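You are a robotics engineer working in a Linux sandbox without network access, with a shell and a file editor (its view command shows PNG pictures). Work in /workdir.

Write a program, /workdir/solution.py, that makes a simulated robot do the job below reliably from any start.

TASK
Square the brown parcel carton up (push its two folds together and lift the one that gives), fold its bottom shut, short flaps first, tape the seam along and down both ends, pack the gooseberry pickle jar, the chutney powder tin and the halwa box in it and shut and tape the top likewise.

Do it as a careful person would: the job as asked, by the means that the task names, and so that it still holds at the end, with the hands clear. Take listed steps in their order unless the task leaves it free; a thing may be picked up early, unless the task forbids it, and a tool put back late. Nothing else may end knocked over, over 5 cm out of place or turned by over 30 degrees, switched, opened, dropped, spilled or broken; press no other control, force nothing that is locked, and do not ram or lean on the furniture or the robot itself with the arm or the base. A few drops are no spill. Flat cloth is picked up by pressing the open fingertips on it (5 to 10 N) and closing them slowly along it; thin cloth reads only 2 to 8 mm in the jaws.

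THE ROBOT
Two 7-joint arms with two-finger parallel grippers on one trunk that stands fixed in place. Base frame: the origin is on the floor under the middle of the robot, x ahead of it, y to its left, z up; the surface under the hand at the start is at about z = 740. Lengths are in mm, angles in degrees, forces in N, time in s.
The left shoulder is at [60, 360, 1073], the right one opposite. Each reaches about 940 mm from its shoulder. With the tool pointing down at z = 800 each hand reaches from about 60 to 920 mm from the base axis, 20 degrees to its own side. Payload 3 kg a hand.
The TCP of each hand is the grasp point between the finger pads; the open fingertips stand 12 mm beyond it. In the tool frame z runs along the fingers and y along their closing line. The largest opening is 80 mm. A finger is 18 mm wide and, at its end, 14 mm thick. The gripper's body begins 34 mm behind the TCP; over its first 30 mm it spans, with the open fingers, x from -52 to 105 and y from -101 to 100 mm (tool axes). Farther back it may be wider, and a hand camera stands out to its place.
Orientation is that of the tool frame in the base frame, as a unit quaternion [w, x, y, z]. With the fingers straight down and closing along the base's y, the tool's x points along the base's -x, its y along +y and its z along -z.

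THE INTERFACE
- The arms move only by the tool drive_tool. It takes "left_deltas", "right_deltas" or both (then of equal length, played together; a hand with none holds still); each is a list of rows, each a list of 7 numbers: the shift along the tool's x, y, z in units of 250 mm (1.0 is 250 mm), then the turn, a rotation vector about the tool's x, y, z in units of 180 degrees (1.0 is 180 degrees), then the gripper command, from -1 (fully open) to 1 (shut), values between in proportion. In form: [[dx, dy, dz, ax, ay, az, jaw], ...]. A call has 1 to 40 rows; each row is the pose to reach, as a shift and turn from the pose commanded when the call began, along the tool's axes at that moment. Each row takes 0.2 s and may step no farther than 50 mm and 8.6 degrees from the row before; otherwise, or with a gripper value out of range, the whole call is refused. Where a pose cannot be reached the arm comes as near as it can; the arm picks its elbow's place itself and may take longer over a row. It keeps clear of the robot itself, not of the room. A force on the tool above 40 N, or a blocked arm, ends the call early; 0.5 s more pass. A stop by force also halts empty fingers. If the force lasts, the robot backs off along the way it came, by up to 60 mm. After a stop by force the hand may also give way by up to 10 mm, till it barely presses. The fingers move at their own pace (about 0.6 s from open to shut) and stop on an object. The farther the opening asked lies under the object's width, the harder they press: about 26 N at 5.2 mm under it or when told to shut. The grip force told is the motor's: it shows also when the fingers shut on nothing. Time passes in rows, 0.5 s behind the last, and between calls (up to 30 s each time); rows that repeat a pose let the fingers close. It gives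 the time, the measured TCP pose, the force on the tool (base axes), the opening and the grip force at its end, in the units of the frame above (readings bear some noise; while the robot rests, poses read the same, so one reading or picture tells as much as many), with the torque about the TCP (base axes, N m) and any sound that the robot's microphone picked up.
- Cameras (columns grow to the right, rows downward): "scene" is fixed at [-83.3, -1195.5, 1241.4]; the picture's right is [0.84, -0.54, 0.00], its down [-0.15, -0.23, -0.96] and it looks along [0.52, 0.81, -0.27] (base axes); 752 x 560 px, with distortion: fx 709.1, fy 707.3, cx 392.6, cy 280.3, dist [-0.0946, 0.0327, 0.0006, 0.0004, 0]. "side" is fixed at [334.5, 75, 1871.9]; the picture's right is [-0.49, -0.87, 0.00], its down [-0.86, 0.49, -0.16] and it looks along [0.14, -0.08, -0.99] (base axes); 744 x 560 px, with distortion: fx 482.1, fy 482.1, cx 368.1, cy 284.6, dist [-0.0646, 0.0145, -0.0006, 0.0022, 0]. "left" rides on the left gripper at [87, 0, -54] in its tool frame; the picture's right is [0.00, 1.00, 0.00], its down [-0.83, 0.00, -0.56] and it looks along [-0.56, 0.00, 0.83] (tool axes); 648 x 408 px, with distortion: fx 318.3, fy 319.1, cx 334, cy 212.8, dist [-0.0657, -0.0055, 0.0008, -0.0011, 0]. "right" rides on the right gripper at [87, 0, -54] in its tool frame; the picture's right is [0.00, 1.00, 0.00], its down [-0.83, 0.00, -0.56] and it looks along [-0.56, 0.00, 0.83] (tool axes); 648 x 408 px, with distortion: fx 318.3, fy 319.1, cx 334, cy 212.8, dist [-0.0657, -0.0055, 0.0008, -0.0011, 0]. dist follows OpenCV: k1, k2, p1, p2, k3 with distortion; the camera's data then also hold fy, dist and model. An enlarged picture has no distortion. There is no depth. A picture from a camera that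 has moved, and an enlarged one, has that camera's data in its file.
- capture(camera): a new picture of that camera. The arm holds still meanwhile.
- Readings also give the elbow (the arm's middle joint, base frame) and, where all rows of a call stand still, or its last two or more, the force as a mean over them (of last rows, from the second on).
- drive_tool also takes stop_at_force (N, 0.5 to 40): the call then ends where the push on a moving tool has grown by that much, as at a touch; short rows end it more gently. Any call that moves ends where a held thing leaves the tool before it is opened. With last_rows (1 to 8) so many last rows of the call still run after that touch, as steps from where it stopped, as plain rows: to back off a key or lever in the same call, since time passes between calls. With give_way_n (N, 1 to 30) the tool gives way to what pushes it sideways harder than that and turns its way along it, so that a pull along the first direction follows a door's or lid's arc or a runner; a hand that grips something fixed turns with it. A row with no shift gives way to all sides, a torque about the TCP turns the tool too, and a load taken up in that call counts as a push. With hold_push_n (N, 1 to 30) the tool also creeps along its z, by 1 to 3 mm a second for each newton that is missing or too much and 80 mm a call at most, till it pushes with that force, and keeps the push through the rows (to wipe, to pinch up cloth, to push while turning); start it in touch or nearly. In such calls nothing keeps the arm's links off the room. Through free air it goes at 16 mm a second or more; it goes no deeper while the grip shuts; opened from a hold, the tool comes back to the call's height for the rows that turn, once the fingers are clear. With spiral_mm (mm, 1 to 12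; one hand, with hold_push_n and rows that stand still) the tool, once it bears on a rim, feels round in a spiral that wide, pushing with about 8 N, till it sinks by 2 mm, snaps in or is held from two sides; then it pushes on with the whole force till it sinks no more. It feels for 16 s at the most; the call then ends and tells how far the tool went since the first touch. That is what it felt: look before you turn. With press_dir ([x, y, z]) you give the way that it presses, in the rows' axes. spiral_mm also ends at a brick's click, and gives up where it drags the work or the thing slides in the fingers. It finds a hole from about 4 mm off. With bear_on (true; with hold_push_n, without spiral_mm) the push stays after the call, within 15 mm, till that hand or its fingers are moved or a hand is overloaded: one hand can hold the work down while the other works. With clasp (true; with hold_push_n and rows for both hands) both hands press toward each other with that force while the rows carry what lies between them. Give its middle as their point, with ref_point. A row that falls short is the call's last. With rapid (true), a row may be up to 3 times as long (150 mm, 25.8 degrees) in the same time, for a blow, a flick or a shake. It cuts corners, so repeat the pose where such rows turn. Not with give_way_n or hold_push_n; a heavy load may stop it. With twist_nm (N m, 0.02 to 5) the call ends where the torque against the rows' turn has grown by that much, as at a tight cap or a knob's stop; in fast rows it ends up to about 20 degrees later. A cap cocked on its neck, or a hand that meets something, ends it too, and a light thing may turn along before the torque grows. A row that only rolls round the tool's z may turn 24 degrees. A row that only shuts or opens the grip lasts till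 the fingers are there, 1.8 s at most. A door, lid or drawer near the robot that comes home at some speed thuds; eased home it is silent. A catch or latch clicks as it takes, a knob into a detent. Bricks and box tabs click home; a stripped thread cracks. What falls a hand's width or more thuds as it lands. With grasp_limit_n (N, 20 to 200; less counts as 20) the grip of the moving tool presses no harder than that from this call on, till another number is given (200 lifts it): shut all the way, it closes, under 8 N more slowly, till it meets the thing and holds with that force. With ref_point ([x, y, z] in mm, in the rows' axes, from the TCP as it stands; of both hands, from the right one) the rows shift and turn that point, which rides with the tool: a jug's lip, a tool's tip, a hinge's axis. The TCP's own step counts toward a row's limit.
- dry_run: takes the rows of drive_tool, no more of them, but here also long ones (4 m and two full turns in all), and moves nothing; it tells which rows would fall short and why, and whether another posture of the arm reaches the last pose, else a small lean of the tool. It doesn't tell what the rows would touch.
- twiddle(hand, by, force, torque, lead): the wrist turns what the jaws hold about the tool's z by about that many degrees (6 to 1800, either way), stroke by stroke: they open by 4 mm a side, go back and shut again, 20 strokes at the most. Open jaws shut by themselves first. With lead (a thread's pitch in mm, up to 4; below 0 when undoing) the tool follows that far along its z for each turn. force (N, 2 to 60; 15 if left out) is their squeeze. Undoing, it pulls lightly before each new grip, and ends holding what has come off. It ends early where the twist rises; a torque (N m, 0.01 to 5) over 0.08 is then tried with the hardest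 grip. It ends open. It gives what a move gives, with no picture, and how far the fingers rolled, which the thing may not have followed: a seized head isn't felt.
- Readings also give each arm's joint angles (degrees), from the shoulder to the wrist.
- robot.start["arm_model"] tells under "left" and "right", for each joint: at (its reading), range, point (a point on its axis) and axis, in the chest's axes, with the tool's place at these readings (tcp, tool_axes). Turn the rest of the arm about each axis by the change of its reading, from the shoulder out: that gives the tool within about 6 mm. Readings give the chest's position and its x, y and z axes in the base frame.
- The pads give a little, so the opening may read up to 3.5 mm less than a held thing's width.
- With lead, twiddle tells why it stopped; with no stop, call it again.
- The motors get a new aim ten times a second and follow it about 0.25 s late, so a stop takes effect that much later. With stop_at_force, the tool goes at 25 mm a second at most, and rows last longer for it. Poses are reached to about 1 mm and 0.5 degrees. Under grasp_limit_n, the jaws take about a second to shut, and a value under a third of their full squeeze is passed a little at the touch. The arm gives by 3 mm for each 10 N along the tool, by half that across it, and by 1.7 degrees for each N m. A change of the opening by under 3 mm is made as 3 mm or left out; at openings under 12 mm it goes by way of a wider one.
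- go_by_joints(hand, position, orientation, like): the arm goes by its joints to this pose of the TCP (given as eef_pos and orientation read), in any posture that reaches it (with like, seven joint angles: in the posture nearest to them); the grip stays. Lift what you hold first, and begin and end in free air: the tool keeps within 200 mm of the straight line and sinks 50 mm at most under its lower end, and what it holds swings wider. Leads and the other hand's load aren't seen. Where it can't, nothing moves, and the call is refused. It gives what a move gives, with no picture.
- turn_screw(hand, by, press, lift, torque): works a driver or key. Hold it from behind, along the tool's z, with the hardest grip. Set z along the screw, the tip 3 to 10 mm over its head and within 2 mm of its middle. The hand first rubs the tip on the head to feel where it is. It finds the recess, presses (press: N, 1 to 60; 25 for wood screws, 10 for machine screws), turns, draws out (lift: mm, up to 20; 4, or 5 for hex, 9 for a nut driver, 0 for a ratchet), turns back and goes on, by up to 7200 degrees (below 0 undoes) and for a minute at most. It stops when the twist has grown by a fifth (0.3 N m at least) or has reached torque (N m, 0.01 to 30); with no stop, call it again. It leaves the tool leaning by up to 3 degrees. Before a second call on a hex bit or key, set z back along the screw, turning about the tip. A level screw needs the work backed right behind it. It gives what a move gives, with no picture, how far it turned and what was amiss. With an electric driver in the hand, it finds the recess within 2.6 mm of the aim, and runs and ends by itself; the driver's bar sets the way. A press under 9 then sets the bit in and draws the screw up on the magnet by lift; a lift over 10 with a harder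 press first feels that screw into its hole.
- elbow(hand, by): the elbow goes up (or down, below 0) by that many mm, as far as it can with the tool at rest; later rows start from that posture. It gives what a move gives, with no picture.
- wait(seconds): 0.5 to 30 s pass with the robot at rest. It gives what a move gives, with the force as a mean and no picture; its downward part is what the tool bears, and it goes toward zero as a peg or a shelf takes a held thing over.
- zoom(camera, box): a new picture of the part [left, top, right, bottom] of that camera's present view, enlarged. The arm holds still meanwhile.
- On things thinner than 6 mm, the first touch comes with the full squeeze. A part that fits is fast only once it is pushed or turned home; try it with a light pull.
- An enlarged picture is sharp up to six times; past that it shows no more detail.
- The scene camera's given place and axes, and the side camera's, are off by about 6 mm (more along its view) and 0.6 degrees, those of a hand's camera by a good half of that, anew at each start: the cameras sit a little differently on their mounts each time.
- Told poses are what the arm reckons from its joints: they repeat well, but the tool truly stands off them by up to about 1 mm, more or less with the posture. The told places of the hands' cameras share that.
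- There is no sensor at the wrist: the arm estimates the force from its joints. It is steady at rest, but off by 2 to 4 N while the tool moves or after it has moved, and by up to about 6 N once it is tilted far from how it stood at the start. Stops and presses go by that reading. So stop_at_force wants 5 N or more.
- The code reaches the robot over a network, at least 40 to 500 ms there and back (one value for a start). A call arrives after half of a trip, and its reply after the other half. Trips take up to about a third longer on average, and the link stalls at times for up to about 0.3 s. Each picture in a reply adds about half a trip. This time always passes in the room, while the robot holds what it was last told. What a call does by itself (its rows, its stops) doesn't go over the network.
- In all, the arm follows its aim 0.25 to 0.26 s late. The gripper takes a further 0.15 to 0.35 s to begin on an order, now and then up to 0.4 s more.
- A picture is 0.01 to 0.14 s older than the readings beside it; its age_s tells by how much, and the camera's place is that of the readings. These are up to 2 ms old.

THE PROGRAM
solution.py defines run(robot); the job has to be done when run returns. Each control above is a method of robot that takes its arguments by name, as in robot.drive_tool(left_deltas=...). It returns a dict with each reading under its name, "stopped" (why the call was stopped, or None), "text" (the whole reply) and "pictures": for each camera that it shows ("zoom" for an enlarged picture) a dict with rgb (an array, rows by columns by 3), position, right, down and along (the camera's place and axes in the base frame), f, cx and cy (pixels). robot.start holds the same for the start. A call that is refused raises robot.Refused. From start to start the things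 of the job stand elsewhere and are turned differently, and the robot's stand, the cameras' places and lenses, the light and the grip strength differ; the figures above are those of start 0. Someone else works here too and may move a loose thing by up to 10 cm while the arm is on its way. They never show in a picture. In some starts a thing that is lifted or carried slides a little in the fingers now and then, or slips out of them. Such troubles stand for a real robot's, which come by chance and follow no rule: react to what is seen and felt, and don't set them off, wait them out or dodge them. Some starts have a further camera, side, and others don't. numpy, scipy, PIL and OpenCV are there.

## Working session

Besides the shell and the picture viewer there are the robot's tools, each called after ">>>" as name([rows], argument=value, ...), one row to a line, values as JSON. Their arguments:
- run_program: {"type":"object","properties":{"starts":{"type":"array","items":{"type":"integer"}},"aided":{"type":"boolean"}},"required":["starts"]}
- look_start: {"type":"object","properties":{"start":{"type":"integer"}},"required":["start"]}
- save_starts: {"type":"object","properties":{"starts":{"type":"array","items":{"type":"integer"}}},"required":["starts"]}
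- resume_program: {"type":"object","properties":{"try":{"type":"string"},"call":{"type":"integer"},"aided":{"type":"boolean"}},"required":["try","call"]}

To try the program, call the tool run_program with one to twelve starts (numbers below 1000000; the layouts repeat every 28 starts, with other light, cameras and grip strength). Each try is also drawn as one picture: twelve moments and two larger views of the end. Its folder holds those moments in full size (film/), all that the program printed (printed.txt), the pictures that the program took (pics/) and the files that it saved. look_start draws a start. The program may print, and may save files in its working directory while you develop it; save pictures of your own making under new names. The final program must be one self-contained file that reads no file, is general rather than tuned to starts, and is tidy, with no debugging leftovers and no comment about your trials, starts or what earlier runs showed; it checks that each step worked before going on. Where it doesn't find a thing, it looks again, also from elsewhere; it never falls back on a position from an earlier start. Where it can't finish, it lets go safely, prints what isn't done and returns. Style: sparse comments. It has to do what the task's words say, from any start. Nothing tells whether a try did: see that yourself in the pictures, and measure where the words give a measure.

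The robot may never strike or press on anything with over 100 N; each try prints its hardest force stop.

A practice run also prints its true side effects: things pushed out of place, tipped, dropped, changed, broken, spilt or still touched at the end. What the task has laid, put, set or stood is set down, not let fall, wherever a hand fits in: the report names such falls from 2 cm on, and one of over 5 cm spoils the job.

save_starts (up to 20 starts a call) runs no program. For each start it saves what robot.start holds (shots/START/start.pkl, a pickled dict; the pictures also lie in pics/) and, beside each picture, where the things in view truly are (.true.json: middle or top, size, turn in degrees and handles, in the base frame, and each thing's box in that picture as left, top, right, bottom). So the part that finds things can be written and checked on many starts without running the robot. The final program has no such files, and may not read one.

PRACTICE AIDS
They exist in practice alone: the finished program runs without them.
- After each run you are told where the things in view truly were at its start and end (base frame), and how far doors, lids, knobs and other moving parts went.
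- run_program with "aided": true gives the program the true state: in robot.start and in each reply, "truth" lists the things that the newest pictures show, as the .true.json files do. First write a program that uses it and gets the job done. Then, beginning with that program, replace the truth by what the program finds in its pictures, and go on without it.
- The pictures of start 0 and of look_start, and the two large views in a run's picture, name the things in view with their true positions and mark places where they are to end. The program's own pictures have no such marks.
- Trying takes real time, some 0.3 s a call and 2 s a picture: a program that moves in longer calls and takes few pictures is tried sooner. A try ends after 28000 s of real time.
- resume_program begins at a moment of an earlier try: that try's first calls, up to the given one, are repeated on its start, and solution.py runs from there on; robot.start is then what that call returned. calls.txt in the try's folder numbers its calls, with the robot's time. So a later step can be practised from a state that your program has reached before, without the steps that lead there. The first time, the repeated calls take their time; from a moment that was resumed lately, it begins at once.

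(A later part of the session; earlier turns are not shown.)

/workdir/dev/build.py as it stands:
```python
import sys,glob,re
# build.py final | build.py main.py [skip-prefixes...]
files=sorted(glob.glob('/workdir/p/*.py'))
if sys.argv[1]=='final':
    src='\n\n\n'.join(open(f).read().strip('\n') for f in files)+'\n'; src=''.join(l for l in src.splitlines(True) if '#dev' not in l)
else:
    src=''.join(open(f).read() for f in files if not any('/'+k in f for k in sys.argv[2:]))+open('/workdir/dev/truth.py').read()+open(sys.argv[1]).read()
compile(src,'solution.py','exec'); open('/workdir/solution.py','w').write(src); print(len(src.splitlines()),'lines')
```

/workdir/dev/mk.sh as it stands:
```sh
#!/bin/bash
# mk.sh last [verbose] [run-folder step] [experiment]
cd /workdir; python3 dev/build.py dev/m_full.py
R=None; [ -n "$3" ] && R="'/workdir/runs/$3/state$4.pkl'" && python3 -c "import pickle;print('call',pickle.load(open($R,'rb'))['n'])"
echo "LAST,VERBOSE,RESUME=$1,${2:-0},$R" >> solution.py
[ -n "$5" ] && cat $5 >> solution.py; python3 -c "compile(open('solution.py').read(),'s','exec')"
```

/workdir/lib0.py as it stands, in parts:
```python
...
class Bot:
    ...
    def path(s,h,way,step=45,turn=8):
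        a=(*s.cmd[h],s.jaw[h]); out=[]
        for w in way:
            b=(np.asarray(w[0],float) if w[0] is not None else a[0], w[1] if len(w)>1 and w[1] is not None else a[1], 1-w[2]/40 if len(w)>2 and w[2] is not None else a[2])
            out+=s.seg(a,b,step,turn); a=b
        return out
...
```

>>> run_program(starts=[2112,2068,2035,2071,2018,169,194,145,148,150])

```text
start 2112: the program ran to its end; ended at 775 s after 345 calls; force stops 0; side effects: none; picture: runs/139_start2112/film.png
truly, at the start (base frame, mm): brown parcel carton middle [528.0, -242.0, 742.0], turned -122.0 degrees; gooseberry pickle jar middle [618.0, -25.0, 782.0], turned 38.0 degrees; brown parcel carton inside top [490.0, -219.0, 813.0], turned -122.0 degrees; chutney powder tin middle [563.0, 47.0, 783.0], turned 38.0 degrees; halwa box middle [508.0, 118.0, 778.0], turned 38.0 degrees; brown parcel carton back top flap middle [528.0, -407.0, 751.0], turned to 0.0 degrees (shut 90.0, open 0.0); brown parcel carton back wall middle [454.0, -361.0, 751.0], turned to 178.0 degrees (shut 90.0, open 0.0); blue tape gun middle [513.0, -588.0, 769.0], turned 9.0 degrees; brown parcel carton front top flap middle [601.0, -287.0, 742.0], turned to 0.0 degrees (shut 90.0, open 0.0); brown parcel carton back bottom flap middle [381.0, -316.0, 751.0], turned to 0.0 degrees (shut 90.0, open 0.0); brown parcel carton left top flap middle [614.0, -260.0, 748.0], turned to 0.0 degrees (shut 90.0, open 0.0); brown parcel carton right bottom flap middle [368.0, -344.0, 744.0], turned to -0.0 degrees (shut 90.0, open 0.0); brown parcel carton left wall middle [543.0, -216.0, 748.0], turned to 2.0 degrees (shut 90.0, open 0.0); brown parcel carton front bottom flap middle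 [454.0, -197.0, 742.0], turned to 0.0 degrees (shut 90.0, open 0.0); brown parcel carton left bottom flap middle [473.0, -173.0, 748.0], turned to 0.0 degrees (shut 90.0, open 0.0); food board middle [563.0, 47.0, 744.0], turned 38.0 degrees
truly, at the end (base frame, mm): brown parcel carton middle [521.0, -203.0, 792.0], turned -122.0 degrees; gooseberry pickle jar middle [422.0, -221.0, 781.0], turned 20.0 degrees; brown parcel carton inside top [460.0, -165.0, 748.0], turned -122.0 degrees; chutney powder tin middle [498.0, -125.0, 782.0], turned -145.0 degrees; halwa box middle [460.0, -168.0, 777.0], turned 120.0 degrees; brown parcel carton right top flap middle [422.0, -223.0, 839.0], turned to 89.8 degrees (shut 90.0, open 0.0); brown parcel carton back top flap middle [425.0, -152.0, 843.0], turned to 90.1 degrees (shut 90.0, open 0.0); brown parcel carton left top flap middle [494.0, -112.0, 839.0], turned to 89.8 degrees (shut 90.0, open 0.0); brown parcel carton front top flap middle [490.0, -184.0, 843.0], turned to 90.1 degrees (shut 90.0, open 0.0); brown parcel carton right wall middle [404.0, -255.0, 792.0], turned to 87.2 degrees (shut 90.0, open 0.0)
truly, parts that move: brown parcel carton back top flap turns from 90 (shut) to 0 (open) degrees: 0 at the start, -74.8 to 90.1 on the way, 90.1 at the end; brown parcel carton back wall turns from 90 (shut) to 0 (open) degrees: 178 at the start, 85.1 to 178 on the way, 92.8 at the end; brown parcel carton front top flap turns from 90 (shut) to 0 (open) degrees: 0 at the start, -74.4 to 90.1 on the way, 90.1 at the end; brown parcel carton back bottom flap turns from 90 (shut) to 0 (open) degrees: 0 at the start, -4.1 to 90.3 on the way, 90 at the end; brown parcel carton left top flap turns from 90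 (shut) to 0 (open) degrees: 0 at the start, -0.1 to 89.8 on the way, 89.8 at the end; brown parcel carton right bottom flap turns from 90 (shut) to 0 (open) degrees: -0 at the start, -0 to 105.6 on the way, 89.7 at the end; brown parcel carton left wall turns from 90 (shut) to 0 (open) degrees: 2 at the start, 2 to 94.9 on the way, 87.2 at the end; brown parcel carton front bottom flap turns from 90 (shut) to 0 (open) degrees: 0 at the start, -2.5 to 90 on the way, 90 at the end
The carton is packed and taped.

start 2068: the program ran to its end; ended at 820 s after 384 calls; force stops 0; side effects: none; picture: runs/139_start2068/film.png
truly, at the start (base frame, mm): brown parcel carton middle [688.0, -136.0, 742.0], turned -103.0 degrees; gooseberry pickle jar middle [632.0, 260.0, 782.0], turned 158.0 degrees; brown parcel carton inside top [644.0, -126.0, 813.0], turned -103.0 degrees; chutney powder tin middle [599.0, 177.0, 783.0], turned 158.0 degrees; halwa box middle [566.0, 93.0, 778.0], turned 158.0 degrees; brown parcel carton back bottom flap middle [573.0, -254.0, 751.0], turned to 0.0 degrees (shut 90.0, open 0.0); brown parcel carton right bottom flap middle [570.0, -284.0, 744.0], turned to -0.0 degrees (shut 90.0, open 0.0); food board middle [599.0, 177.0, 744.0], turned 158.0 degrees; brown parcel carton back wall middle [657.0, -273.0, 751.0], turned to 178.0 degrees (shut 90.0, open 0.0); brown parcel carton right wall middle [651.0, -302.0, 744.0], turned to 2.0 degrees (shut 90.0, open 0.0); brown parcel carton front bottom flap middle [603.0, -117.0, 742.0], turned to 0.0 degrees (shut 90.0, open 0.0); brown parcel carton left bottom flap middle [614.0, -89.0, 748.0], turned to 0.0 degrees (shut 90.0, open 0.0); brown parcel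 carton left wall middle [694.0, -107.0, 748.0], turned to 2.0 degrees (shut 90.0, open 0.0); brown parcel carton back top flap middle [742.0, -291.0, 751.0], turned to 0.0 degrees (shut 90.0, open 0.0); brown parcel carton right top flap middle [731.0, -320.0, 744.0], turned to -0.0 degrees (shut 90.0, open 0.0); brown parcel carton front top flap middle [772.0, -155.0, 742.0], turned to 0.0 degrees (shut 90.0, open 0.0)
truly, at the end (base frame, mm): brown parcel carton middle [626.0, -193.0, 792.0], turned -130.0 degrees; gooseberry pickle jar middle [525.0, -187.0, 781.0], turned 169.0 degrees; brown parcel carton inside top [571.0, -147.0, 748.0], turned -130.0 degrees; chutney powder tin middle [617.0, -107.0, 782.0], turned -112.0 degrees; halwa box middle [564.0, -140.0, 777.0], turned 112.0 degrees; brown parcel carton right top flap middle [525.0, -199.0, 839.0], turned to 90.0 degrees (shut 90.0, open 0.0); brown parcel carton back top flap middle [539.0, -128.0, 843.0], turned to 90.3 degrees (shut 90.0, open 0.0); brown parcel carton left top flap middle [613.0, -100.0, 839.0], turned to 90.0 degrees (shut 90.0, open 0.0); brown parcel carton front top flap middle [598.0, -170.0, 843.0], turned to 90.3 degrees (shut 90.0, open 0.0); brown parcel carton right wall middle [503.0, -227.0, 792.0], turned to 87.2 degrees (shut 90.0, open 0.0); brown parcel carton back wall middle [512.0, -105.0, 792.0], turned to 92.8 degrees (shut 90.0, open 0.0)
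truly, parts that move: brown parcel carton back bottom flap turns from 90 (shut) to 0 (open) degrees: 0 at the start, -1.3 to 90 on the way, 90 at the end; brown parcel carton right bottom flap turns from 90 (shut) to 0 (open) degrees: -0 at the start, -0 to 103.6 on the way, 89.7 at the end; brown parcel carton back wall turns from 90 (shut) to 0 (open) degrees: 178 at the start, 84.1 to 178 on the way, 92.8 at the end; brown parcel carton right wall turns from 90 (shut) to 0 (open) degrees: 2 at the start, 2 to 95.9 on the way, 87.2 at the end; brown parcel carton front bottom flap turns from 90 (shut) to 0 (open) degrees: 0 at the start, -1.5 to 90.1 on the way, 90 at the end; brown parcel carton left bottom flap turns from 90 (shut) to 0 (open) degrees: 0 at the start, 0 to 101.2 on the way, 89.7 at the end; brown parcel carton left wall turns from 90 (shut) to 0 (open) degrees: 2 at the start, 2 to 95.9 on the way, 87.2 at the end; brown parcel carton back top flap turns from 90 (shut) to 0 (open) degrees: 0 at the start, -98.9 to 90.3 on the way, 90.3 at the end
Interrupted: stopped in row 11 (right hand): the held thing left the tool; the commanded pose is now the measured one
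Interrupted: stopped in row 12 (right hand): the held thing left the tool; the commanded pose is now the measured one
The carton is packed and taped.

start 2035: the program ran to its end; ended at 678 s after 305 calls; force stops 0; side effects: none; picture: runs/139_start2035/film.png
truly, at the start (base frame, mm): brown parcel carton middle [697.0, -32.0, 742.0], turned -101.0 degrees; gooseberry pickle jar middle [813.0, 200.0, 782.0], turned 13.0 degrees; brown parcel carton inside top [653.0, -23.0, 813.0], turned -101.0 degrees; chutney powder tin middle [793.0, 288.0, 783.0], turned 13.0 degrees; halwa box middle [773.0, 376.0, 778.0], turned 13.0 degrees; brown parcel carton back bottom flap middle [586.0, -153.0, 751.0], turned to 0.0 degrees (shut 90.0, open 0.0); brown parcel carton right bottom flap middle [584.0, -183.0, 744.0], turned to -0.0 degrees (shut 90.0, open 0.0); brown parcel carton back wall middle [670.0, -169.0, 751.0], turned to 178.0 degrees (shut 90.0, open 0.0); brown parcel carton front bottom flap middle [612.0, -15.0, 742.0], turned to 0.0 degrees (shut 90.0, open 0.0); brown parcel carton left bottom flap middle [622.0, 14.0, 748.0], turned to 0.0 degrees (shut 90.0, open 0.0); brown parcel carton back top flap middle [755.0, -186.0, 751.0], turned to 0.0 degrees (shut 90.0, open 0.0); brown parcel carton left wall middle [703.0, -2.0, 748.0], turned to 2.0 degrees (shut 90.0, open 0.0); blue tape gun middle [720.0, -380.0, 769.0], turned 10.0 degrees; brown parcel carton front top flap middle [782.0, -48.0, 742.0], turned to 0.0 degrees (shut 90.0, open 0.0); brown parcel carton left top flap middle [784.0, -18.0, 748.0], turned to 0.0 degrees (shut 90.0, open 0.0); food board middle [793.0, 288.0, 744.0], turned 13.0 degrees
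truly, at the end (base frame, mm): brown parcel carton middle [300.0, -90.0, 145.0], turned -97.0 degrees; gooseberry pickle jar middle [283.0, -147.0, 30.0], turned 83.0 degrees; brown parcel carton inside top [344.0, -96.0, 74.0], turned -97.0 degrees; chutney powder tin middle [319.0, -15.0, 30.0], turned -98.0 degrees; halwa box middle [295.0, -79.0, 23.0], turned -97.0 degrees
truly, parts that move: brown parcel carton back bottom flap turns from 90 (shut) to 0 (open) degrees: 0 at the start, -1.6 to 90.1 on the way, 90 at the end; brown parcel carton right bottom flap turns from 90 (shut) to 0 (open) degrees: -0 at the start, -0 to 105.9 on the way, 89.7 at the end; brown parcel carton back wall turns from 90 (shut) to 0 (open) degrees: 178 at the start, 85.4 to 178 on the way, 92.8 at the end; brown parcel carton front bottom flap turns from 90 (shut) to 0 (open) degrees: 0 at the start, -1.8 to 90.1 on the way, 90 at the end; brown parcel carton left bottom flap turns from 90 (shut) to 0 (open) degrees: 0 at the start, 0 to 105.1 on the way, 89.7 at the end; brown parcel carton back top flap turns from 90 (shut) to 0 (open) degrees: 0 at the start, -76.9 to 90.2 on the way, 90 at the end; brown parcel carton left wall turns from 90 (shut) to 0 (open) degrees: 2 at the start, 2 to 94.6 on the way, 87.2 at the end; brown parcel carton front top flap turns from 90 (shut) to 0 (open) degrees: 0 at the start, -73.6 to 90.2 on the way, 90 at the end
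Interrupted: the roller has missed the carton
Stopped: the carton is not to be seen. Not done: tape the top; lay the tape gun aside

start 2071: the program ran to its end; ended at 699 s after 317 calls; force stops 0; side effects: none; picture: runs/139_start2071/film.png
truly, at the start (base frame, mm): brown parcel carton middle [491.0, 3.0, 742.0], turned -88.0 degrees; gooseberry pickle jar middle [694.0, 268.0, 782.0], turned 104.0 degrees; brown parcel carton inside top [446.0, 1.0, 813.0], turned -88.0 degrees; chutney powder tin middle [607.0, 246.0, 783.0], turned 104.0 degrees; halwa box middle [520.0, 224.0, 778.0], turned 104.0 degrees; brown parcel carton back top flap middle [582.0, -134.0, 751.0], turned to 0.0 degrees (shut 90.0, open 0.0); brown parcel carton back wall middle [496.0, -137.0, 751.0], turned to 178.0 degrees (shut 90.0, open 0.0); brown parcel carton front top flap middle [577.0, 6.0, 742.0], turned to 0.0 degrees (shut 90.0, open 0.0); food board middle [607.0, 246.0, 744.0], turned 104.0 degrees; brown parcel carton left top flap middle [572.0, 36.0, 748.0], turned to 0.0 degrees (shut 90.0, open 0.0); brown parcel carton left wall middle [490.0, 33.0, 748.0], turned to 2.0 degrees (shut 90.0, open 0.0); brown parcel carton back bottom flap middle [410.0, -140.0, 751.0], turned to 0.0 degrees (shut 90.0, open 0.0); brown parcel carton front bottom flap middle [405.0, 0.0, 742.0], turned to 0.0 degrees (shut 90.0, open 0.0); brown parcel carton left bottom flap middle [408.0, 30.0, 748.0], turned to 0.0 degrees (shut 90.0, open 0.0); yellow school t-shirt middle [879.0, 20.0, 775.0], its own corners (two of the hem, then the upper outer ends) [[798.0, 25.0, 742.0], [874.0, 43.0, 741.0], [895.0, -78.0, 741.0], [818.0, 93.0, 743.0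]], the middle of its top edge [971.0, -33.0, 742.0], 17% lying open; carton leaflet middle [855.0, -381.0, 873.0], turned -96.0 degrees
truly, at the end (base frame, mm): brown parcel carton middle [577.0, -133.0, 792.0], turned -130.0 degrees; gooseberry pickle jar middle [471.0, -127.0, 781.0], turned 96.0 degrees; brown parcel carton inside top [521.0, -87.0, 748.0], turned -130.0 degrees; chutney powder tin middle [569.0, -48.0, 782.0], turned -85.0 degrees; halwa box middle [520.0, -89.0, 777.0], turned 112.0 degrees; brown parcel carton right top flap middle [476.0, -139.0, 839.0], turned to 89.7 degrees (shut 90.0, open 0.0); brown parcel carton back top flap middle [489.0, -69.0, 843.0], turned to 90.0 degrees (shut 90.0, open 0.0); brown parcel carton left top flap middle [563.0, -39.0, 839.0], turned to 89.7 degrees (shut 90.0, open 0.0); brown parcel carton front top flap middle [549.0, -110.0, 843.0], turned to 90.1 degrees (shut 90.0, open 0.0); brown parcel carton right wall middle [454.0, -168.0, 792.0], turned to 87.2 degrees (shut 90.0, open 0.0)
truly, parts that move: brown parcel carton back top flap turns from 90 (shut) to 0 (open) degrees: 0 at the start, -76.8 to 90 on the way, 90 at the end; brown parcel carton back wall turns from 90 (shut) to 0 (open) degrees: 178 at the start, 85.2 to 178 on the way, 92.8 at the end; brown parcel carton front top flap turns from 90 (shut) to 0 (open) degrees: 0 at the start, -73.7 to 90.1 on the way, 90.1 at the end; brown parcel carton left top flap turns from 90 (shut) to 0 (open) degrees: 0 at the start, -0.2 to 105.8 on the way, 89.7 at the end; brown parcel carton left wall turns from 90 (shut) to 0 (open) degrees: 2 at the start, 2 to 94.8 on the way, 87.2 at the end; brown parcel carton back bottom flap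 turns from 90 (shut) to 0 (open) degrees: 0 at the start, -3 to 90.3 on the way, 90 at the end; brown parcel carton front bottom flap turns from 90 (shut) to 0 (open) degrees: 0 at the start, -3 to 90.3 on the way, 90 at the end; brown parcel carton left bottom flap turns from 90 (shut) to 0 (open) degrees: 0 at the start, 0 to 105 on the way, 89.7 at the end
The carton is packed and taped.

start 2018: the program ran to its end; ended at 715 s after 318 calls; force stops 0; side effects: none; picture: runs/139_start2018/film.png
truly, at the start (base frame, mm): brown parcel carton middle [589.0, -202.0, 742.0], turned -67.0 degrees; gooseberry pickle jar middle [614.0, 47.0, 782.0], turned -39.0 degrees; brown parcel carton inside top [548.0, -220.0, 813.0], turned -67.0 degrees; chutney powder tin middle [671.0, 117.0, 783.0], turned -39.0 degrees; halwa box middle [728.0, 187.0, 778.0], turned -39.0 degrees; brown parcel carton back bottom flap middle [565.0, -365.0, 751.0], turned to 0.0 degrees (shut 90.0, open 0.0); brown parcel carton front bottom flap middle [509.0, -236.0, 742.0], turned to 0.0 degrees (shut 90.0, open 0.0); brown parcel carton left bottom flap middle [501.0, -207.0, 748.0], turned to 0.0 degrees (shut 90.0, open 0.0); brown parcel carton back wall middle [644.0, -330.0, 751.0], turned to 178.0 degrees (shut 90.0, open 0.0); brown parcel carton right bottom flap middle [580.0, -391.0, 744.0], turned to -0.0 degrees (shut 90.0, open 0.0); brown parcel carton left wall middle [577.0, -174.0, 748.0], turned to 2.0 degrees (shut 90.0, open 0.0); food board middle [671.0, 117.0, 744.0], turned -39.0 degrees; brown parcel carton back top flap middle [723.0, -296.0, 751.0], turned to 0.0 degrees (shut 90.0, open 0.0); brown parcel carton front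 top flap middle [668.0, -168.0, 742.0], turned to 0.0 degrees (shut 90.0, open 0.0); brown parcel carton left top flap middle [652.0, -142.0, 748.0], turned to 0.0 degrees (shut 90.0, open 0.0); blue tape gun middle [597.0, -544.0, 769.0], turned 13.0 degrees
truly, at the end (base frame, mm): brown parcel carton middle [596.0, -191.0, 792.0], turned -131.0 degrees; gooseberry pickle jar middle [492.0, -188.0, 781.0], turned -10.0 degrees; brown parcel carton inside top [542.0, -144.0, 748.0], turned -131.0 degrees; chutney powder tin middle [589.0, -110.0, 782.0], turned -50.0 degrees; halwa box middle [538.0, -148.0, 777.0], turned -69.0 degrees; brown parcel carton right top flap middle [495.0, -196.0, 839.0], turned to 90.0 degrees (shut 90.0, open 0.0); brown parcel carton back top flap middle [511.0, -126.0, 843.0], turned to 90.2 degrees (shut 90.0, open 0.0); brown parcel carton left top flap middle [585.0, -98.0, 839.0], turned to 90.0 degrees (shut 90.0, open 0.0); brown parcel carton front top flap middle [569.0, -168.0, 843.0], turned to 90.3 degrees (shut 90.0, open 0.0); brown parcel carton right wall middle [473.0, -224.0, 792.0], turned to 87.2 degrees (shut 90.0, open 0.0); brown parcel carton back wall middle [484.0, -102.0, 792.0], turned to 92.8 degrees (shut 90.0, open 0.0)
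truly, parts that move: brown parcel carton back bottom flap turns from 90 (shut) to 0 (open) degrees: 0 at the start, -2.4 to 90.3 on the way, 90 at the end; brown parcel carton front bottom flap turns from 90 (shut) to 0 (open) degrees: 0 at the start, -2.4 to 90.3 on the way, 90 at the end; brown parcel carton left bottom flap turns from 90 (shut) to 0 (open) degrees: 0 at the start, 0 to 105.1 on the way, 89.7 at the end; brown parcel carton back wall turns from 90 (shut) to 0 (open) degrees: 178 at the start, 85.6 to 178 on the way, 92.8 at the end; brown parcel carton right bottom flap turns from 90 (shut) to 0 (open) degrees: -0 at the start, -0 to 105.3 on the way, 89.7 at the end; brown parcel carton left wall turns from 90 (shut) to 0 (open) degrees: 2 at the start, 2 to 94.4 on the way, 87.2 at the end; brown parcel carton back top flap turns from 90 (shut) to 0 (open) degrees: 0 at the start, -76.2 to 90.2 on the way, 90.2 at the end; brown parcel carton front top flap turns from 90 (shut) to 0 (open) degrees: 0 at the start, -74.6 to 90.3 on the way, 90.3 at the end
The carton is packed and taped.

start 169: the program ran to its end; ended at 820 s after 331 calls; force stops 0; side effects: none; picture: runs/139_start169/film.png
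truly, at the start (base frame, mm): gooseberry pickle jar middle [596.0, 6.0, 782.0], turned -1.0 degrees; brown parcel carton inside top [347.0, -187.0, 813.0], turned -93.0 degrees; chutney powder tin middle [597.0, 96.0, 783.0], turned -1.0 degrees; halwa box middle [598.0, 186.0, 778.0], turned -1.0 degrees; blue tape gun middle [460.0, -538.0, 769.0], turned 10.0 degrees; brown parcel carton right top flap middle [466.0, -362.0, 744.0], turned to -0.0 degrees (shut 90.0, open 0.0); brown parcel carton back top flap middle [472.0, -332.0, 751.0], turned to 0.0 degrees (shut 90.0, open 0.0); food board middle [597.0, 96.0, 744.0], turned -1.0 degrees; brown parcel carton right wall middle [384.0, -359.0, 744.0], turned to 2.0 degrees (shut 90.0, open 0.0); brown parcel carton back wall middle [385.0, -328.0, 751.0], turned to 178.0 degrees (shut 90.0, open 0.0); carton leaflet middle [758.0, -527.0, 873.0], turned -97.0 degrees; brown parcel carton right bottom flap middle [302.0, -355.0, 744.0], turned to -0.0 degrees (shut 90.0, open 0.0); brown parcel carton front top flap middle [478.0, -192.0, 742.0], turned to 0.0 degrees (shut 90.0, open 0.0); brown parcel carton back bottom flap middle [299.0, -324.0, 751.0], turned to 0.0 degrees (shut 90.0, open 0.0); brown parcel carton left top flap middle [475.0, -162.0, 748.0], turned to 0.0 degrees (shut 90.0, open 0.0); yellow school t-shirt middle [779.0, -80.0, 775.0], its own corners (two of the hem, then the upper outer ends) [[698.0, -75.0, 742.0], [774.0, -57.0, 741.0], [795.0, -178.0, 741.0], [718.0, -7.0, 743.0]], the middle of its top edge [871.0, -133.0, 742.0], 17% lying open
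truly, at the end (base frame, mm): brown parcel carton middle [519.0, -165.0, 792.0], turned -123.0 degrees; gooseberry pickle jar middle [413.0, -173.0, 781.0], turned 32.0 degrees; brown parcel carton inside top [458.0, -127.0, 748.0], turned -123.0 degrees; chutney powder tin middle [501.0, -81.0, 782.0], turned -4.0 degrees; halwa box middle [457.0, -129.0, 777.0], turned -62.0 degrees; brown parcel carton right top flap middle [419.0, -184.0, 839.0], turned to 89.9 degrees (shut 90.0, open 0.0); brown parcel carton back top flap middle [424.0, -113.0, 843.0], turned to 90.1 degrees (shut 90.0, open 0.0); brown parcel carton left top flap middle [493.0, -74.0, 839.0], turned to 89.9 degrees (shut 90.0, open 0.0); brown parcel carton front top flap middle [489.0, -146.0, 843.0], turned to 90.3 degrees (shut 90.0, open 0.0); brown parcel carton right wall middle [401.0, -215.0, 792.0], turned to 87.2 degrees (shut 90.0, open 0.0)
truly, parts that move: brown parcel carton right top flap turns from 90 (shut) to 0 (open) degrees: -0 at the start, -0 to 90 on the way, 89.9 at the end; brown parcel carton back top flap turns from 90 (shut) to 0 (open) degrees: 0 at the start, -76.5 to 90.3 on the way, 90.1 at the end; brown parcel carton right wall turns from 90 (shut) to 0 (open) degrees: 2 at the start, 2 to 95.2 on the way, 87.2 at the end; brown parcel carton back wall turns from 90 (shut) to 0 (open) degrees: 178 at the start, 84.8 to 178 on the way, 92.8 at the end; brown parcel carton right bottom flap turns from 90 (shut) to 0 (open) degrees: -0 at the start, -0 to 105 on the way, 89.7 at the end; brown parcel carton front top flap turns from 90 (shut) to 0 (open) degrees: 0 at the start, -74.3 to 90.3 on the way, 90.3 at the end; brown parcel carton back bottom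 flap turns from 90 (shut) to 0 (open) degrees: 0 at the start, -5.5 to 90.1 on the way, 90 at the end; brown parcel carton left top flap turns from 90 (shut) to 0 (open) degrees: 0 at the start, 0 to 90 on the way, 89.9 at the end
The carton is packed and taped.

start 194: the program ran to its end; ended at 831 s after 362 calls; force stops 0; side effects: none; picture: runs/139_start194/film.png
truly, at the start (base frame, mm): brown parcel carton middle [690.0, -160.0, 742.0], turned -90.0 degrees; gooseberry pickle jar middle [632.0, 26.0, 782.0], turned -80.0 degrees; brown parcel carton inside top [645.0, -160.0, 813.0], turned -90.0 degrees; chutney powder tin middle [721.0, 41.0, 783.0], turned -81.0 degrees; halwa box middle [810.0, 56.0, 778.0], turned -80.0 degrees; brown parcel carton back bottom flap middle [604.0, -300.0, 751.0], turned to 0.0 degrees (shut 90.0, open 0.0); brown parcel carton right bottom flap middle [608.0, -330.0, 744.0], turned to -0.0 degrees (shut 90.0, open 0.0); brown parcel carton back wall middle [690.0, -300.0, 751.0], turned to 178.0 degrees (shut 90.0, open 0.0); brown parcel carton right wall middle [690.0, -330.0, 744.0], turned to 2.0 degrees (shut 90.0, open 0.0); brown parcel carton front bottom flap middle [604.0, -160.0, 742.0], turned to 0.0 degrees (shut 90.0, open 0.0); brown parcel carton left bottom flap middle [608.0, -130.0, 748.0], turned to 0.0 degrees (shut 90.0, open 0.0); food board middle [721.0, 41.0, 744.0], turned -80.0 degrees; brown parcel carton back top flap middle [776.0, -300.0, 751.0], turned to 0.0 degrees (shut 90.0, open 0.0); brown parcel carton right top flap middle [772.0, -330.0, 744.0], turned to -0.0 degrees (shut 90.0, open 0.0); brown parcel carton left wall middle [690.0, -130.0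, 748.0], turned to 2.0 degrees (shut 90.0, open 0.0); blue tape gun middle [720.0, -530.0, 769.0], turned 10.0 degrees
truly, at the end (base frame, mm): brown parcel carton middle [611.0, -207.0, 792.0], turned -126.0 degrees; gooseberry pickle jar middle [504.0, -207.0, 781.0], turned -86.0 degrees; brown parcel carton inside top [553.0, -164.0, 748.0], turned -126.0 degrees; chutney powder tin middle [596.0, -122.0, 782.0], turned 73.0 degrees; halwa box middle [545.0, -165.0, 777.0], turned -66.0 degrees; brown parcel carton right top flap middle [511.0, -219.0, 839.0], turned to 90.0 degrees (shut 90.0, open 0.0); brown parcel carton back top flap middle [520.0, -148.0, 843.0], turned to 90.2 degrees (shut 90.0, open 0.0); brown parcel carton left top flap middle [592.0, -114.0, 839.0], turned to 90.0 degrees (shut 90.0, open 0.0); brown parcel carton front top flap middle [582.0, -185.0, 843.0], turned to 90.3 degrees (shut 90.0, open 0.0); brown parcel carton right wall middle [491.0, -248.0, 792.0], turned to 87.2 degrees (shut 90.0, open 0.0)
truly, parts that move: brown parcel carton back bottom flap turns from 90 (shut) to 0 (open) degrees: 0 at the start, -4.7 to 90.3 on the way, 90 at the end; brown parcel carton right bottom flap turns from 90 (shut) to 0 (open) degrees: -0 at the start, -0 to 104.8 on the way, 89.7 at the end; brown parcel carton back wall turns from 90 (shut) to 0 (open) degrees: 178 at the start, 85.3 to 178 on the way, 92.8 at the end; brown parcel carton right wall turns from 90 (shut) to 0 (open) degrees: 2 at the start, 2 to 94.7 on the way, 87.2 at the end; brown parcel carton front bottom flap turns from 90 (shut) to 0 (open) degrees: 0 at the start, -2.8 to 90.3 on the way, 90 at the end; brown parcel carton left bottom flap turns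 from 90 (shut) to 0 (open) degrees: 0 at the start, 0 to 104.8 on the way, 89.7 at the end; brown parcel carton back top flap turns from 90 (shut) to 0 (open) degrees: 0 at the start, -75.1 to 90.2 on the way, 90.2 at the end; brown parcel carton right top flap turns from 90 (shut) to 0 (open) degrees: -0 at the start, -0 to 90 on the way, 90 at the end
Interrupted: stopped in row 7 (right hand): the held thing left the tool; the commanded pose is now the measured one
Interrupted: stopped in row 4 (right hand): the held thing left the tool; the commanded pose is now the measured one
The carton is packed and taped.

start 145: the program ran to its end; ended at 744 s after 321 calls; force stops 0; side effects: none; picture: runs/139_start145/film.png
truly, at the start (base frame, mm): brown parcel carton middle [623.0, -68.0, 742.0], turned -93.0 degrees; gooseberry pickle jar middle [569.0, 321.0, 782.0], turned -165.0 degrees; brown parcel carton inside top [579.0, -66.0, 813.0], turned -93.0 degrees; chutney powder tin middle [592.0, 234.0, 783.0], turned -165.0 degrees; halwa box middle [615.0, 147.0, 778.0], turned -165.0 degrees; brown parcel carton back wall middle [616.0, -208.0, 751.0], turned to 178.0 degrees (shut 90.0, open 0.0); food board middle [592.0, 234.0, 744.0], turned -165.0 degrees; brown parcel carton back bottom flap middle [529.0, -203.0, 751.0], turned to 0.0 degrees (shut 90.0, open 0.0); brown parcel carton right wall middle [614.0, -238.0, 744.0], turned to 2.0 degrees (shut 90.0, open 0.0); brown parcel carton back top flap middle [702.0, -212.0, 751.0], turned to 0.0 degrees (shut 90.0, open 0.0); brown parcel carton right bottom flap middle [532.0, -233.0, 744.0], turned to -0.0 degrees (shut 90.0, open 0.0); brown parcel carton left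 wall middle [625.0, -38.0, 748.0], turned to 2.0 degrees (shut 90.0, open 0.0); brown parcel carton front bottom flap middle [537.0, -63.0, 742.0], turned to 0.0 degrees (shut 90.0, open 0.0); brown parcel carton left bottom flap middle [542.0, -34.0, 748.0], turned to 0.0 degrees (shut 90.0, open 0.0); brown parcel carton front top flap middle [709.0, -73.0, 742.0], turned to 0.0 degrees (shut 90.0, open 0.0); brown parcel carton left top flap middle [707.0, -42.0, 748.0], turned to 0.0 degrees (shut 90.0, open 0.0)
truly, at the end (base frame, mm): brown parcel carton middle [591.0, -172.0, 792.0], turned -130.0 degrees; gooseberry pickle jar middle [485.0, -172.0, 781.0], turned -174.0 degrees; brown parcel carton inside top [536.0, -126.0, 748.0], turned -130.0 degrees; chutney powder tin middle [584.0, -88.0, 782.0], turned 5.0 degrees; halwa box middle [534.0, -132.0, 777.0], turned 111.0 degrees; brown parcel carton right top flap middle [490.0, -178.0, 839.0], turned to 90.0 degrees (shut 90.0, open 0.0); brown parcel carton back top flap middle [504.0, -107.0, 843.0], turned to 90.2 degrees (shut 90.0, open 0.0); brown parcel carton left top flap middle [578.0, -78.0, 839.0], turned to 90.0 degrees (shut 90.0, open 0.0); brown parcel carton front top flap middle [564.0, -149.0, 843.0], turned to 90.3 degrees (shut 90.0, open 0.0); brown parcel carton right wall middle [468.0, -206.0, 792.0], turned to 87.2 degrees (shut 90.0, open 0.0); brown parcel carton back wall middle [477.0, -84.0, 792.0], turned to 92.8 degrees (shut 90.0, open 0.0)
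truly, parts that move: brown parcel carton back wall turns from 90 (shut) to 0 (open) degrees: 178 at the start, 85 to 178 on the way, 92.8 at the end; brown parcel carton back bottom flap turns from 90 (shut) to 0 (open) degrees: 0 at the start, -3 to 90.3 on the way, 90 at the end; brown parcel carton right wall turns from 90 (shut) to 0 (open) degrees: 2 at the start, 2 to 95 on the way, 87.2 at the end; brown parcel carton back top flap turns from 90 (shut) to 0 (open) degrees: 0 at the start, -73.4 to 90.2 on the way, 90.2 at the end; brown parcel carton right bottom flap turns from 90 (shut) to 0 (open) degrees: -0 at the start, -0 to 105.1 on the way, 89.7 at the end; brown parcel carton left wall turns from 90 (shut) to 0 (open) degrees: 2 at the start, 2 to 95 on the way, 87.2 at the end; brown parcel carton front bottom flap turns from 90 (shut) to 0 (open) degrees: 0 at the start, -2.2 to 90.3 on the way, 90 at the end; brown parcel carton left bottom flap turns from 90 (shut) to 0 (open) degrees: 0 at the start, 0 to 105.5 on the way, 89.7 at the end
The carton is packed and taped.

start 148: the program ran to its end; ended at 671 s after 309 calls; force stops 1, the hardest at 56 N; side effects: none; picture: runs/139_start148/film.png
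truly, at the start (base frame, mm): brown parcel carton middle [590.0, -10.0, 742.0], turned -90.0 degrees; gooseberry pickle jar middle [541.0, 244.0, 782.0], turned -79.0 degrees; brown parcel carton inside top [545.0, -10.0, 813.0], turned -90.0 degrees; chutney powder tin middle [629.0, 261.0, 783.0], turned -79.0 degrees; halwa box middle [717.0, 278.0, 778.0], turned -79.0 degrees; food board middle [629.0, 261.0, 744.0], turned -79.0 degrees; brown parcel carton back wall middle [590.0, -150.0, 751.0], turned to 178.0 degrees (shut 90.0, open 0.0); brown parcel carton back top flap middle [676.0, -150.0, 751.0], turned to 0.0 degrees (shut 90.0, open 0.0); brown parcel carton right wall middle [590.0, -180.0, 744.0], turned to 2.0 degrees (shut 90.0, open 0.0); brown parcel carton back bottom flap middle [504.0, -150.0, 751.0], turned to 0.0 degrees (shut 90.0, open 0.0); brown parcel carton right bottom flap middle [508.0, -180.0, 744.0], turned to -0.0 degrees (shut 90.0, open 0.0); brown parcel carton left wall middle [590.0, 20.0, 748.0], turned to 2.0 degrees (shut 90.0, open 0.0); brown parcel carton front top flap middle [676.0, -10.0, 742.0], turned to 0.0 degrees (shut 90.0, open 0.0); brown parcel carton left top flap middle [672.0, 20.0, 748.0], turned to 0.0 degrees (shut 90.0, open 0.0); brown parcel carton left bottom flap middle [508.0, 20.0, 748.0], turned to 0.0 degrees (shut 90.0, open 0.0); brown parcel carton front bottom flap middle [504.0, -10.0, 742.0], turned to 0.0 degrees (shut 90.0, open 0.0)
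truly, at the end (base frame, mm): brown parcel carton middle [588.0, -111.0, 792.0], turned -130.0 degrees; gooseberry pickle jar middle [481.0, -104.0, 781.0], turned -89.0 degrees; brown parcel carton inside top [534.0, -64.0, 748.0], turned -130.0 degrees; chutney powder tin middle [580.0, -24.0, 782.0], turned 91.0 degrees; halwa box middle [532.0, -66.0, 777.0], turned -69.0 degrees; brown parcel carton right top flap middle [487.0, -116.0, 839.0], turned to 89.8 degrees (shut 90.0, open 0.0); brown parcel carton back top flap middle [502.0, -46.0, 843.0], turned to 90.1 degrees (shut 90.0, open 0.0); brown parcel carton left top flap middle [576.0, -17.0, 839.0], turned to 89.8 degrees (shut 90.0, open 0.0); brown parcel carton front top flap middle [561.0, -88.0, 843.0], turned to 90.1 degrees (shut 90.0, open 0.0); brown parcel carton right wall middle [465.0, -144.0, 792.0], turned to 87.2 degrees (shut 90.0, open 0.0); brown parcel carton back wall middle [475.0, -23.0, 792.0], turned to 92.8 degrees (shut 90.0, open 0.0)
truly, parts that move: brown parcel carton back wall turns from 90 (shut) to 0 (open) degrees: 178 at the start, 86.4 to 178 on the way, 92.8 at the end; brown parcel carton back top flap turns from 90 (shut) to 0 (open) degrees: 0 at the start, -78.3 to 90.1 on the way, 90.1 at the end; brown parcel carton right wall turns from 90 (shut) to 0 (open) degrees: 2 at the start, 2 to 93.6 on the way, 87.2 at the end; brown parcel carton back bottom flap turns from 90 (shut) to 0 (open) degrees: 0 at the start, -4.5 to 90 on the way, 90 at the end; brown parcel carton right bottom flap turns from 90 (shut) to 0 (open) degrees: -0 at the start, -0 to 105.6 on the way, 89.7 at the end; brown parcel carton left wall turns from 90 (shut) to 0 (open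) degrees: 2 at the start, 2 to 93.6 on the way, 87.2 at the end; brown parcel carton front top flap turns from 90 (shut) to 0 (open) degrees: 0 at the start, -72.7 to 90.3 on the way, 90.1 at the end; brown parcel carton left top flap turns from 90 (shut) to 0 (open) degrees: 0 at the start, -0.5 to 104.4 on the way, 89.8 at the end
Interrupted: stopped in row 12 (left hand): the force on the tool passed its limit at 56 N (the readings are from after the stop); the commanded pose is now the measured one
The carton is packed and taped.

start 150: the program ran to its end; ended at 827 s after 324 calls; force stops 0; side effects: none; picture: runs/139_start150/film.png
truly, at the start (base frame, mm): brown parcel carton middle [585.0, -77.0, 742.0], turned -38.0 degrees; gooseberry pickle jar middle [590.0, 184.0, 782.0], turned -98.0 degrees; brown parcel carton inside top [557.0, -113.0, 813.0], turned -38.0 degrees; chutney powder tin middle [679.0, 172.0, 783.0], turned -98.0 degrees; halwa box middle [768.0, 160.0, 778.0], turned -98.0 degrees; brown parcel carton back bottom flap middle [642.0, -232.0, 751.0], turned to 0.0 degrees (shut 90.0, open 0.0); brown parcel carton back wall middle [695.0, -164.0, 751.0], turned to 178.0 degrees (shut 90.0, open 0.0); brown parcel carton right bottom flap middle [668.0, -247.0, 744.0], turned to -0.0 degrees (shut 90.0, open 0.0); brown parcel carton back top flap middle [748.0, -96.0, 751.0], turned to 0.0 degrees (shut 90.0, open 0.0); brown parcel carton front bottom flap middle [532.0, -145.0, 742.0], turned to 0.0 degrees (shut 90.0, open 0.0); food board middle [679.0, 172.0, 744.0], turned -98.0 degrees; brown parcel carton left bottom flap middle [510.0, -124.0, 748.0], turned to 0.0 degrees (shut 90.0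, open 0.0); brown parcel carton left wall middle [561.0, -59.0, 748.0], turned to 2.0 degrees (shut 90.0, open 0.0); brown parcel carton front top flap middle [638.0, -9.0, 742.0], turned to 0.0 degrees (shut 90.0, open 0.0); blue tape gun middle [617.0, -482.0, 769.0], turned 24.0 degrees; brown parcel carton left top flap middle [612.0, 6.0, 748.0], turned to 0.0 degrees (shut 90.0, open 0.0)
truly, at the end (base frame, mm): brown parcel carton middle [581.0, -161.0, 792.0], turned -128.0 degrees; gooseberry pickle jar middle [475.0, -159.0, 781.0], turned -104.0 degrees; brown parcel carton inside top [524.0, -117.0, 748.0], turned -128.0 degrees; chutney powder tin middle [569.0, -72.0, 782.0], turned 55.0 degrees; halwa box middle [522.0, -117.0, 777.0], turned -65.0 degrees; brown parcel carton right top flap middle [481.0, -171.0, 839.0], turned to 89.8 degrees (shut 90.0, open 0.0); brown parcel carton back top flap middle [492.0, -100.0, 843.0], turned to 90.1 degrees (shut 90.0, open 0.0); brown parcel carton left top flap middle [564.0, -68.0, 839.0], turned to 89.8 degrees (shut 90.0, open 0.0); brown parcel carton front top flap middle [553.0, -139.0, 843.0], turned to 90.1 degrees (shut 90.0, open 0.0); brown parcel carton right wall middle [460.0, -200.0, 792.0], turned to 87.2 degrees (shut 90.0, open 0.0)
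truly, parts that move: brown parcel carton back bottom flap turns from 90 (shut) to 0 (open) degrees: 0 at the start, -1.9 to 90.3 on the way, 90 at the end; brown parcel carton back wall turns from 90 (shut) to 0 (open) degrees: 178 at the start, 85.4 to 178 on the way, 92.8 at the end; brown parcel carton right bottom flap turns from 90 (shut) to 0 (open) degrees: -0 at the start, -0 to 106 on the way, 89.7 at the end; brown parcel carton back top flap turns from 90 (shut) to 0 (open) degrees: 0 at the start, -76.3 to 90.1 on the way, 90.1 at the end; brown parcel carton front bottom flap turns from 90 (shut) to 0 (open) degrees: 0 at the start, -2 to 90.3 on the way, 90 at the end; brown parcel carton left bottom flap turns from 90 (shut) to 0 (open) degrees: 0 at the start, 0 to 105.1 on the way, 89.7 at the end; brown parcel carton left wall turns from 90 (shut) to 0 (open) degrees: 2 at the start, 2 to 94.6 on the way, 87.2 at the end; brown parcel carton front top flap turns from 90 (shut) to 0 (open) degrees: 0 at the start, -69.2 to 90.1 on the way, 90.1 at the end
The carton is packed and taped.
```

```bash
cd /workdir && tail -45 runs/139_start2035/calls.txt | tr '\n' ';' | cut -c1-1500; echo; ls runs/139_start2035/film; ls runs/139_start2035/pics/*.png | tail -14 | xargs -n1 basename | tr '\n' ' '; python3 - <<'E'
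from PIL import Image, ImageDraw
import glob,os
fs=sorted(glob.glob('/workdir/runs/139_start2035/pics/*.png'))[-12:]
im=Image.new('RGB',(4*324,3*204))
for i,f in enumerate(fs):
    p=Image.open(f).convert('RGB').resize((324,204)); ImageDraw.Draw(p).text((4,4),os.path.basename(f),fill=(255,0,0)); im.paste(p,(i%4*324,i//4*204))
im.save('/tmp/a.png')
E
```

```text
261 589.3 s go_by_joints;262 590.5 s go_by_joints;263 592.1 s go_by_joints;264 594.1 s go_by_joints;265 594.3 s dry_run;266 596.6 s drive_tool;267 597.6 s wait;268 597.7 s capture;269 607.1 s drive_tool;270 612.3 s drive_tool;271 616.3 s drive_tool;272 617.0 s drive_tool;273 618.3 s drive_tool;274 619.4 s drive_tool;275 620.7 s drive_tool;276 621.6 s drive_tool;277 622.9 s drive_tool;278 624.5 s drive_tool;279 626.6 s drive_tool;280 629.2 s drive_tool;281 637.8 s drive_tool;282 640.1 s drive_tool;283 641.8 s drive_tool;284 641.9 s dry_run;285 646.0 s drive_tool;286 648.8 s drive_tool;287 650.3 s drive_tool;288 653.7 s drive_tool;289 653.7 s dry_run;290 659.1 s drive_tool;291 660.2 s wait;292 660.2 s capture;293 660.4 s capture;294 661.8 s dry_run;295 664.0 s drive_tool;296 665.1 s wait;297 665.3 s capture;298 665.4 s capture;299 668.2 s dry_run;300 670.3 s drive_tool;301 671.4 s wait;302 671.5 s capture;303 671.6 s capture;304 677.5 s drive_tool;305 678.3 s drive_tool;

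00_0s.png
01_24s.png
02_49s.png
03_78s.png
04_113s.png
05_161s.png
06_215s.png
07_279s.png
08_353s.png
09_443s.png
10_559s.png
11_678s.png
269_left.png 270_right.png 280_left.png 281_right.png 291_left.png 292_right.png 296_right.png 309_left.png 335_left.png 336_right.png 340_left.png 341_right.png 345_left.png 346_right.png 
```

View /tmp/a.png

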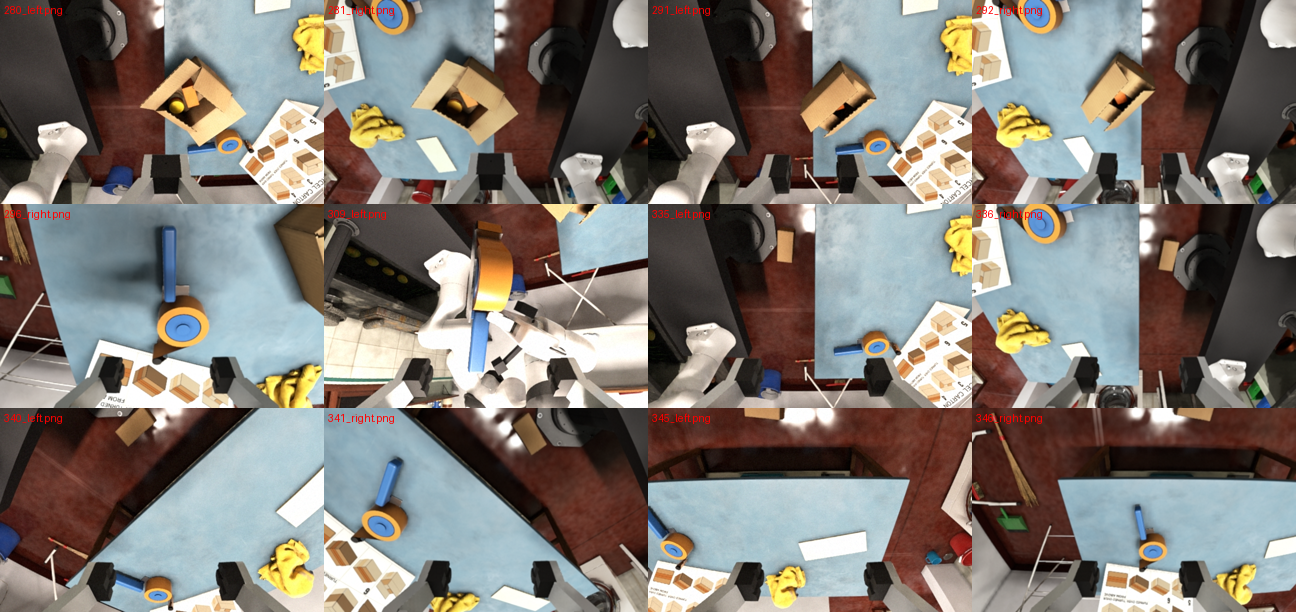

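```bash
cd /workdir && export OMP_NUM_THREADS=1 && dev/mk.sh 16 1 && echo "NOTES=0; import warnings; warnings.simplefilter('ignore')" >> solution.py
```

```text
2156 lines
```

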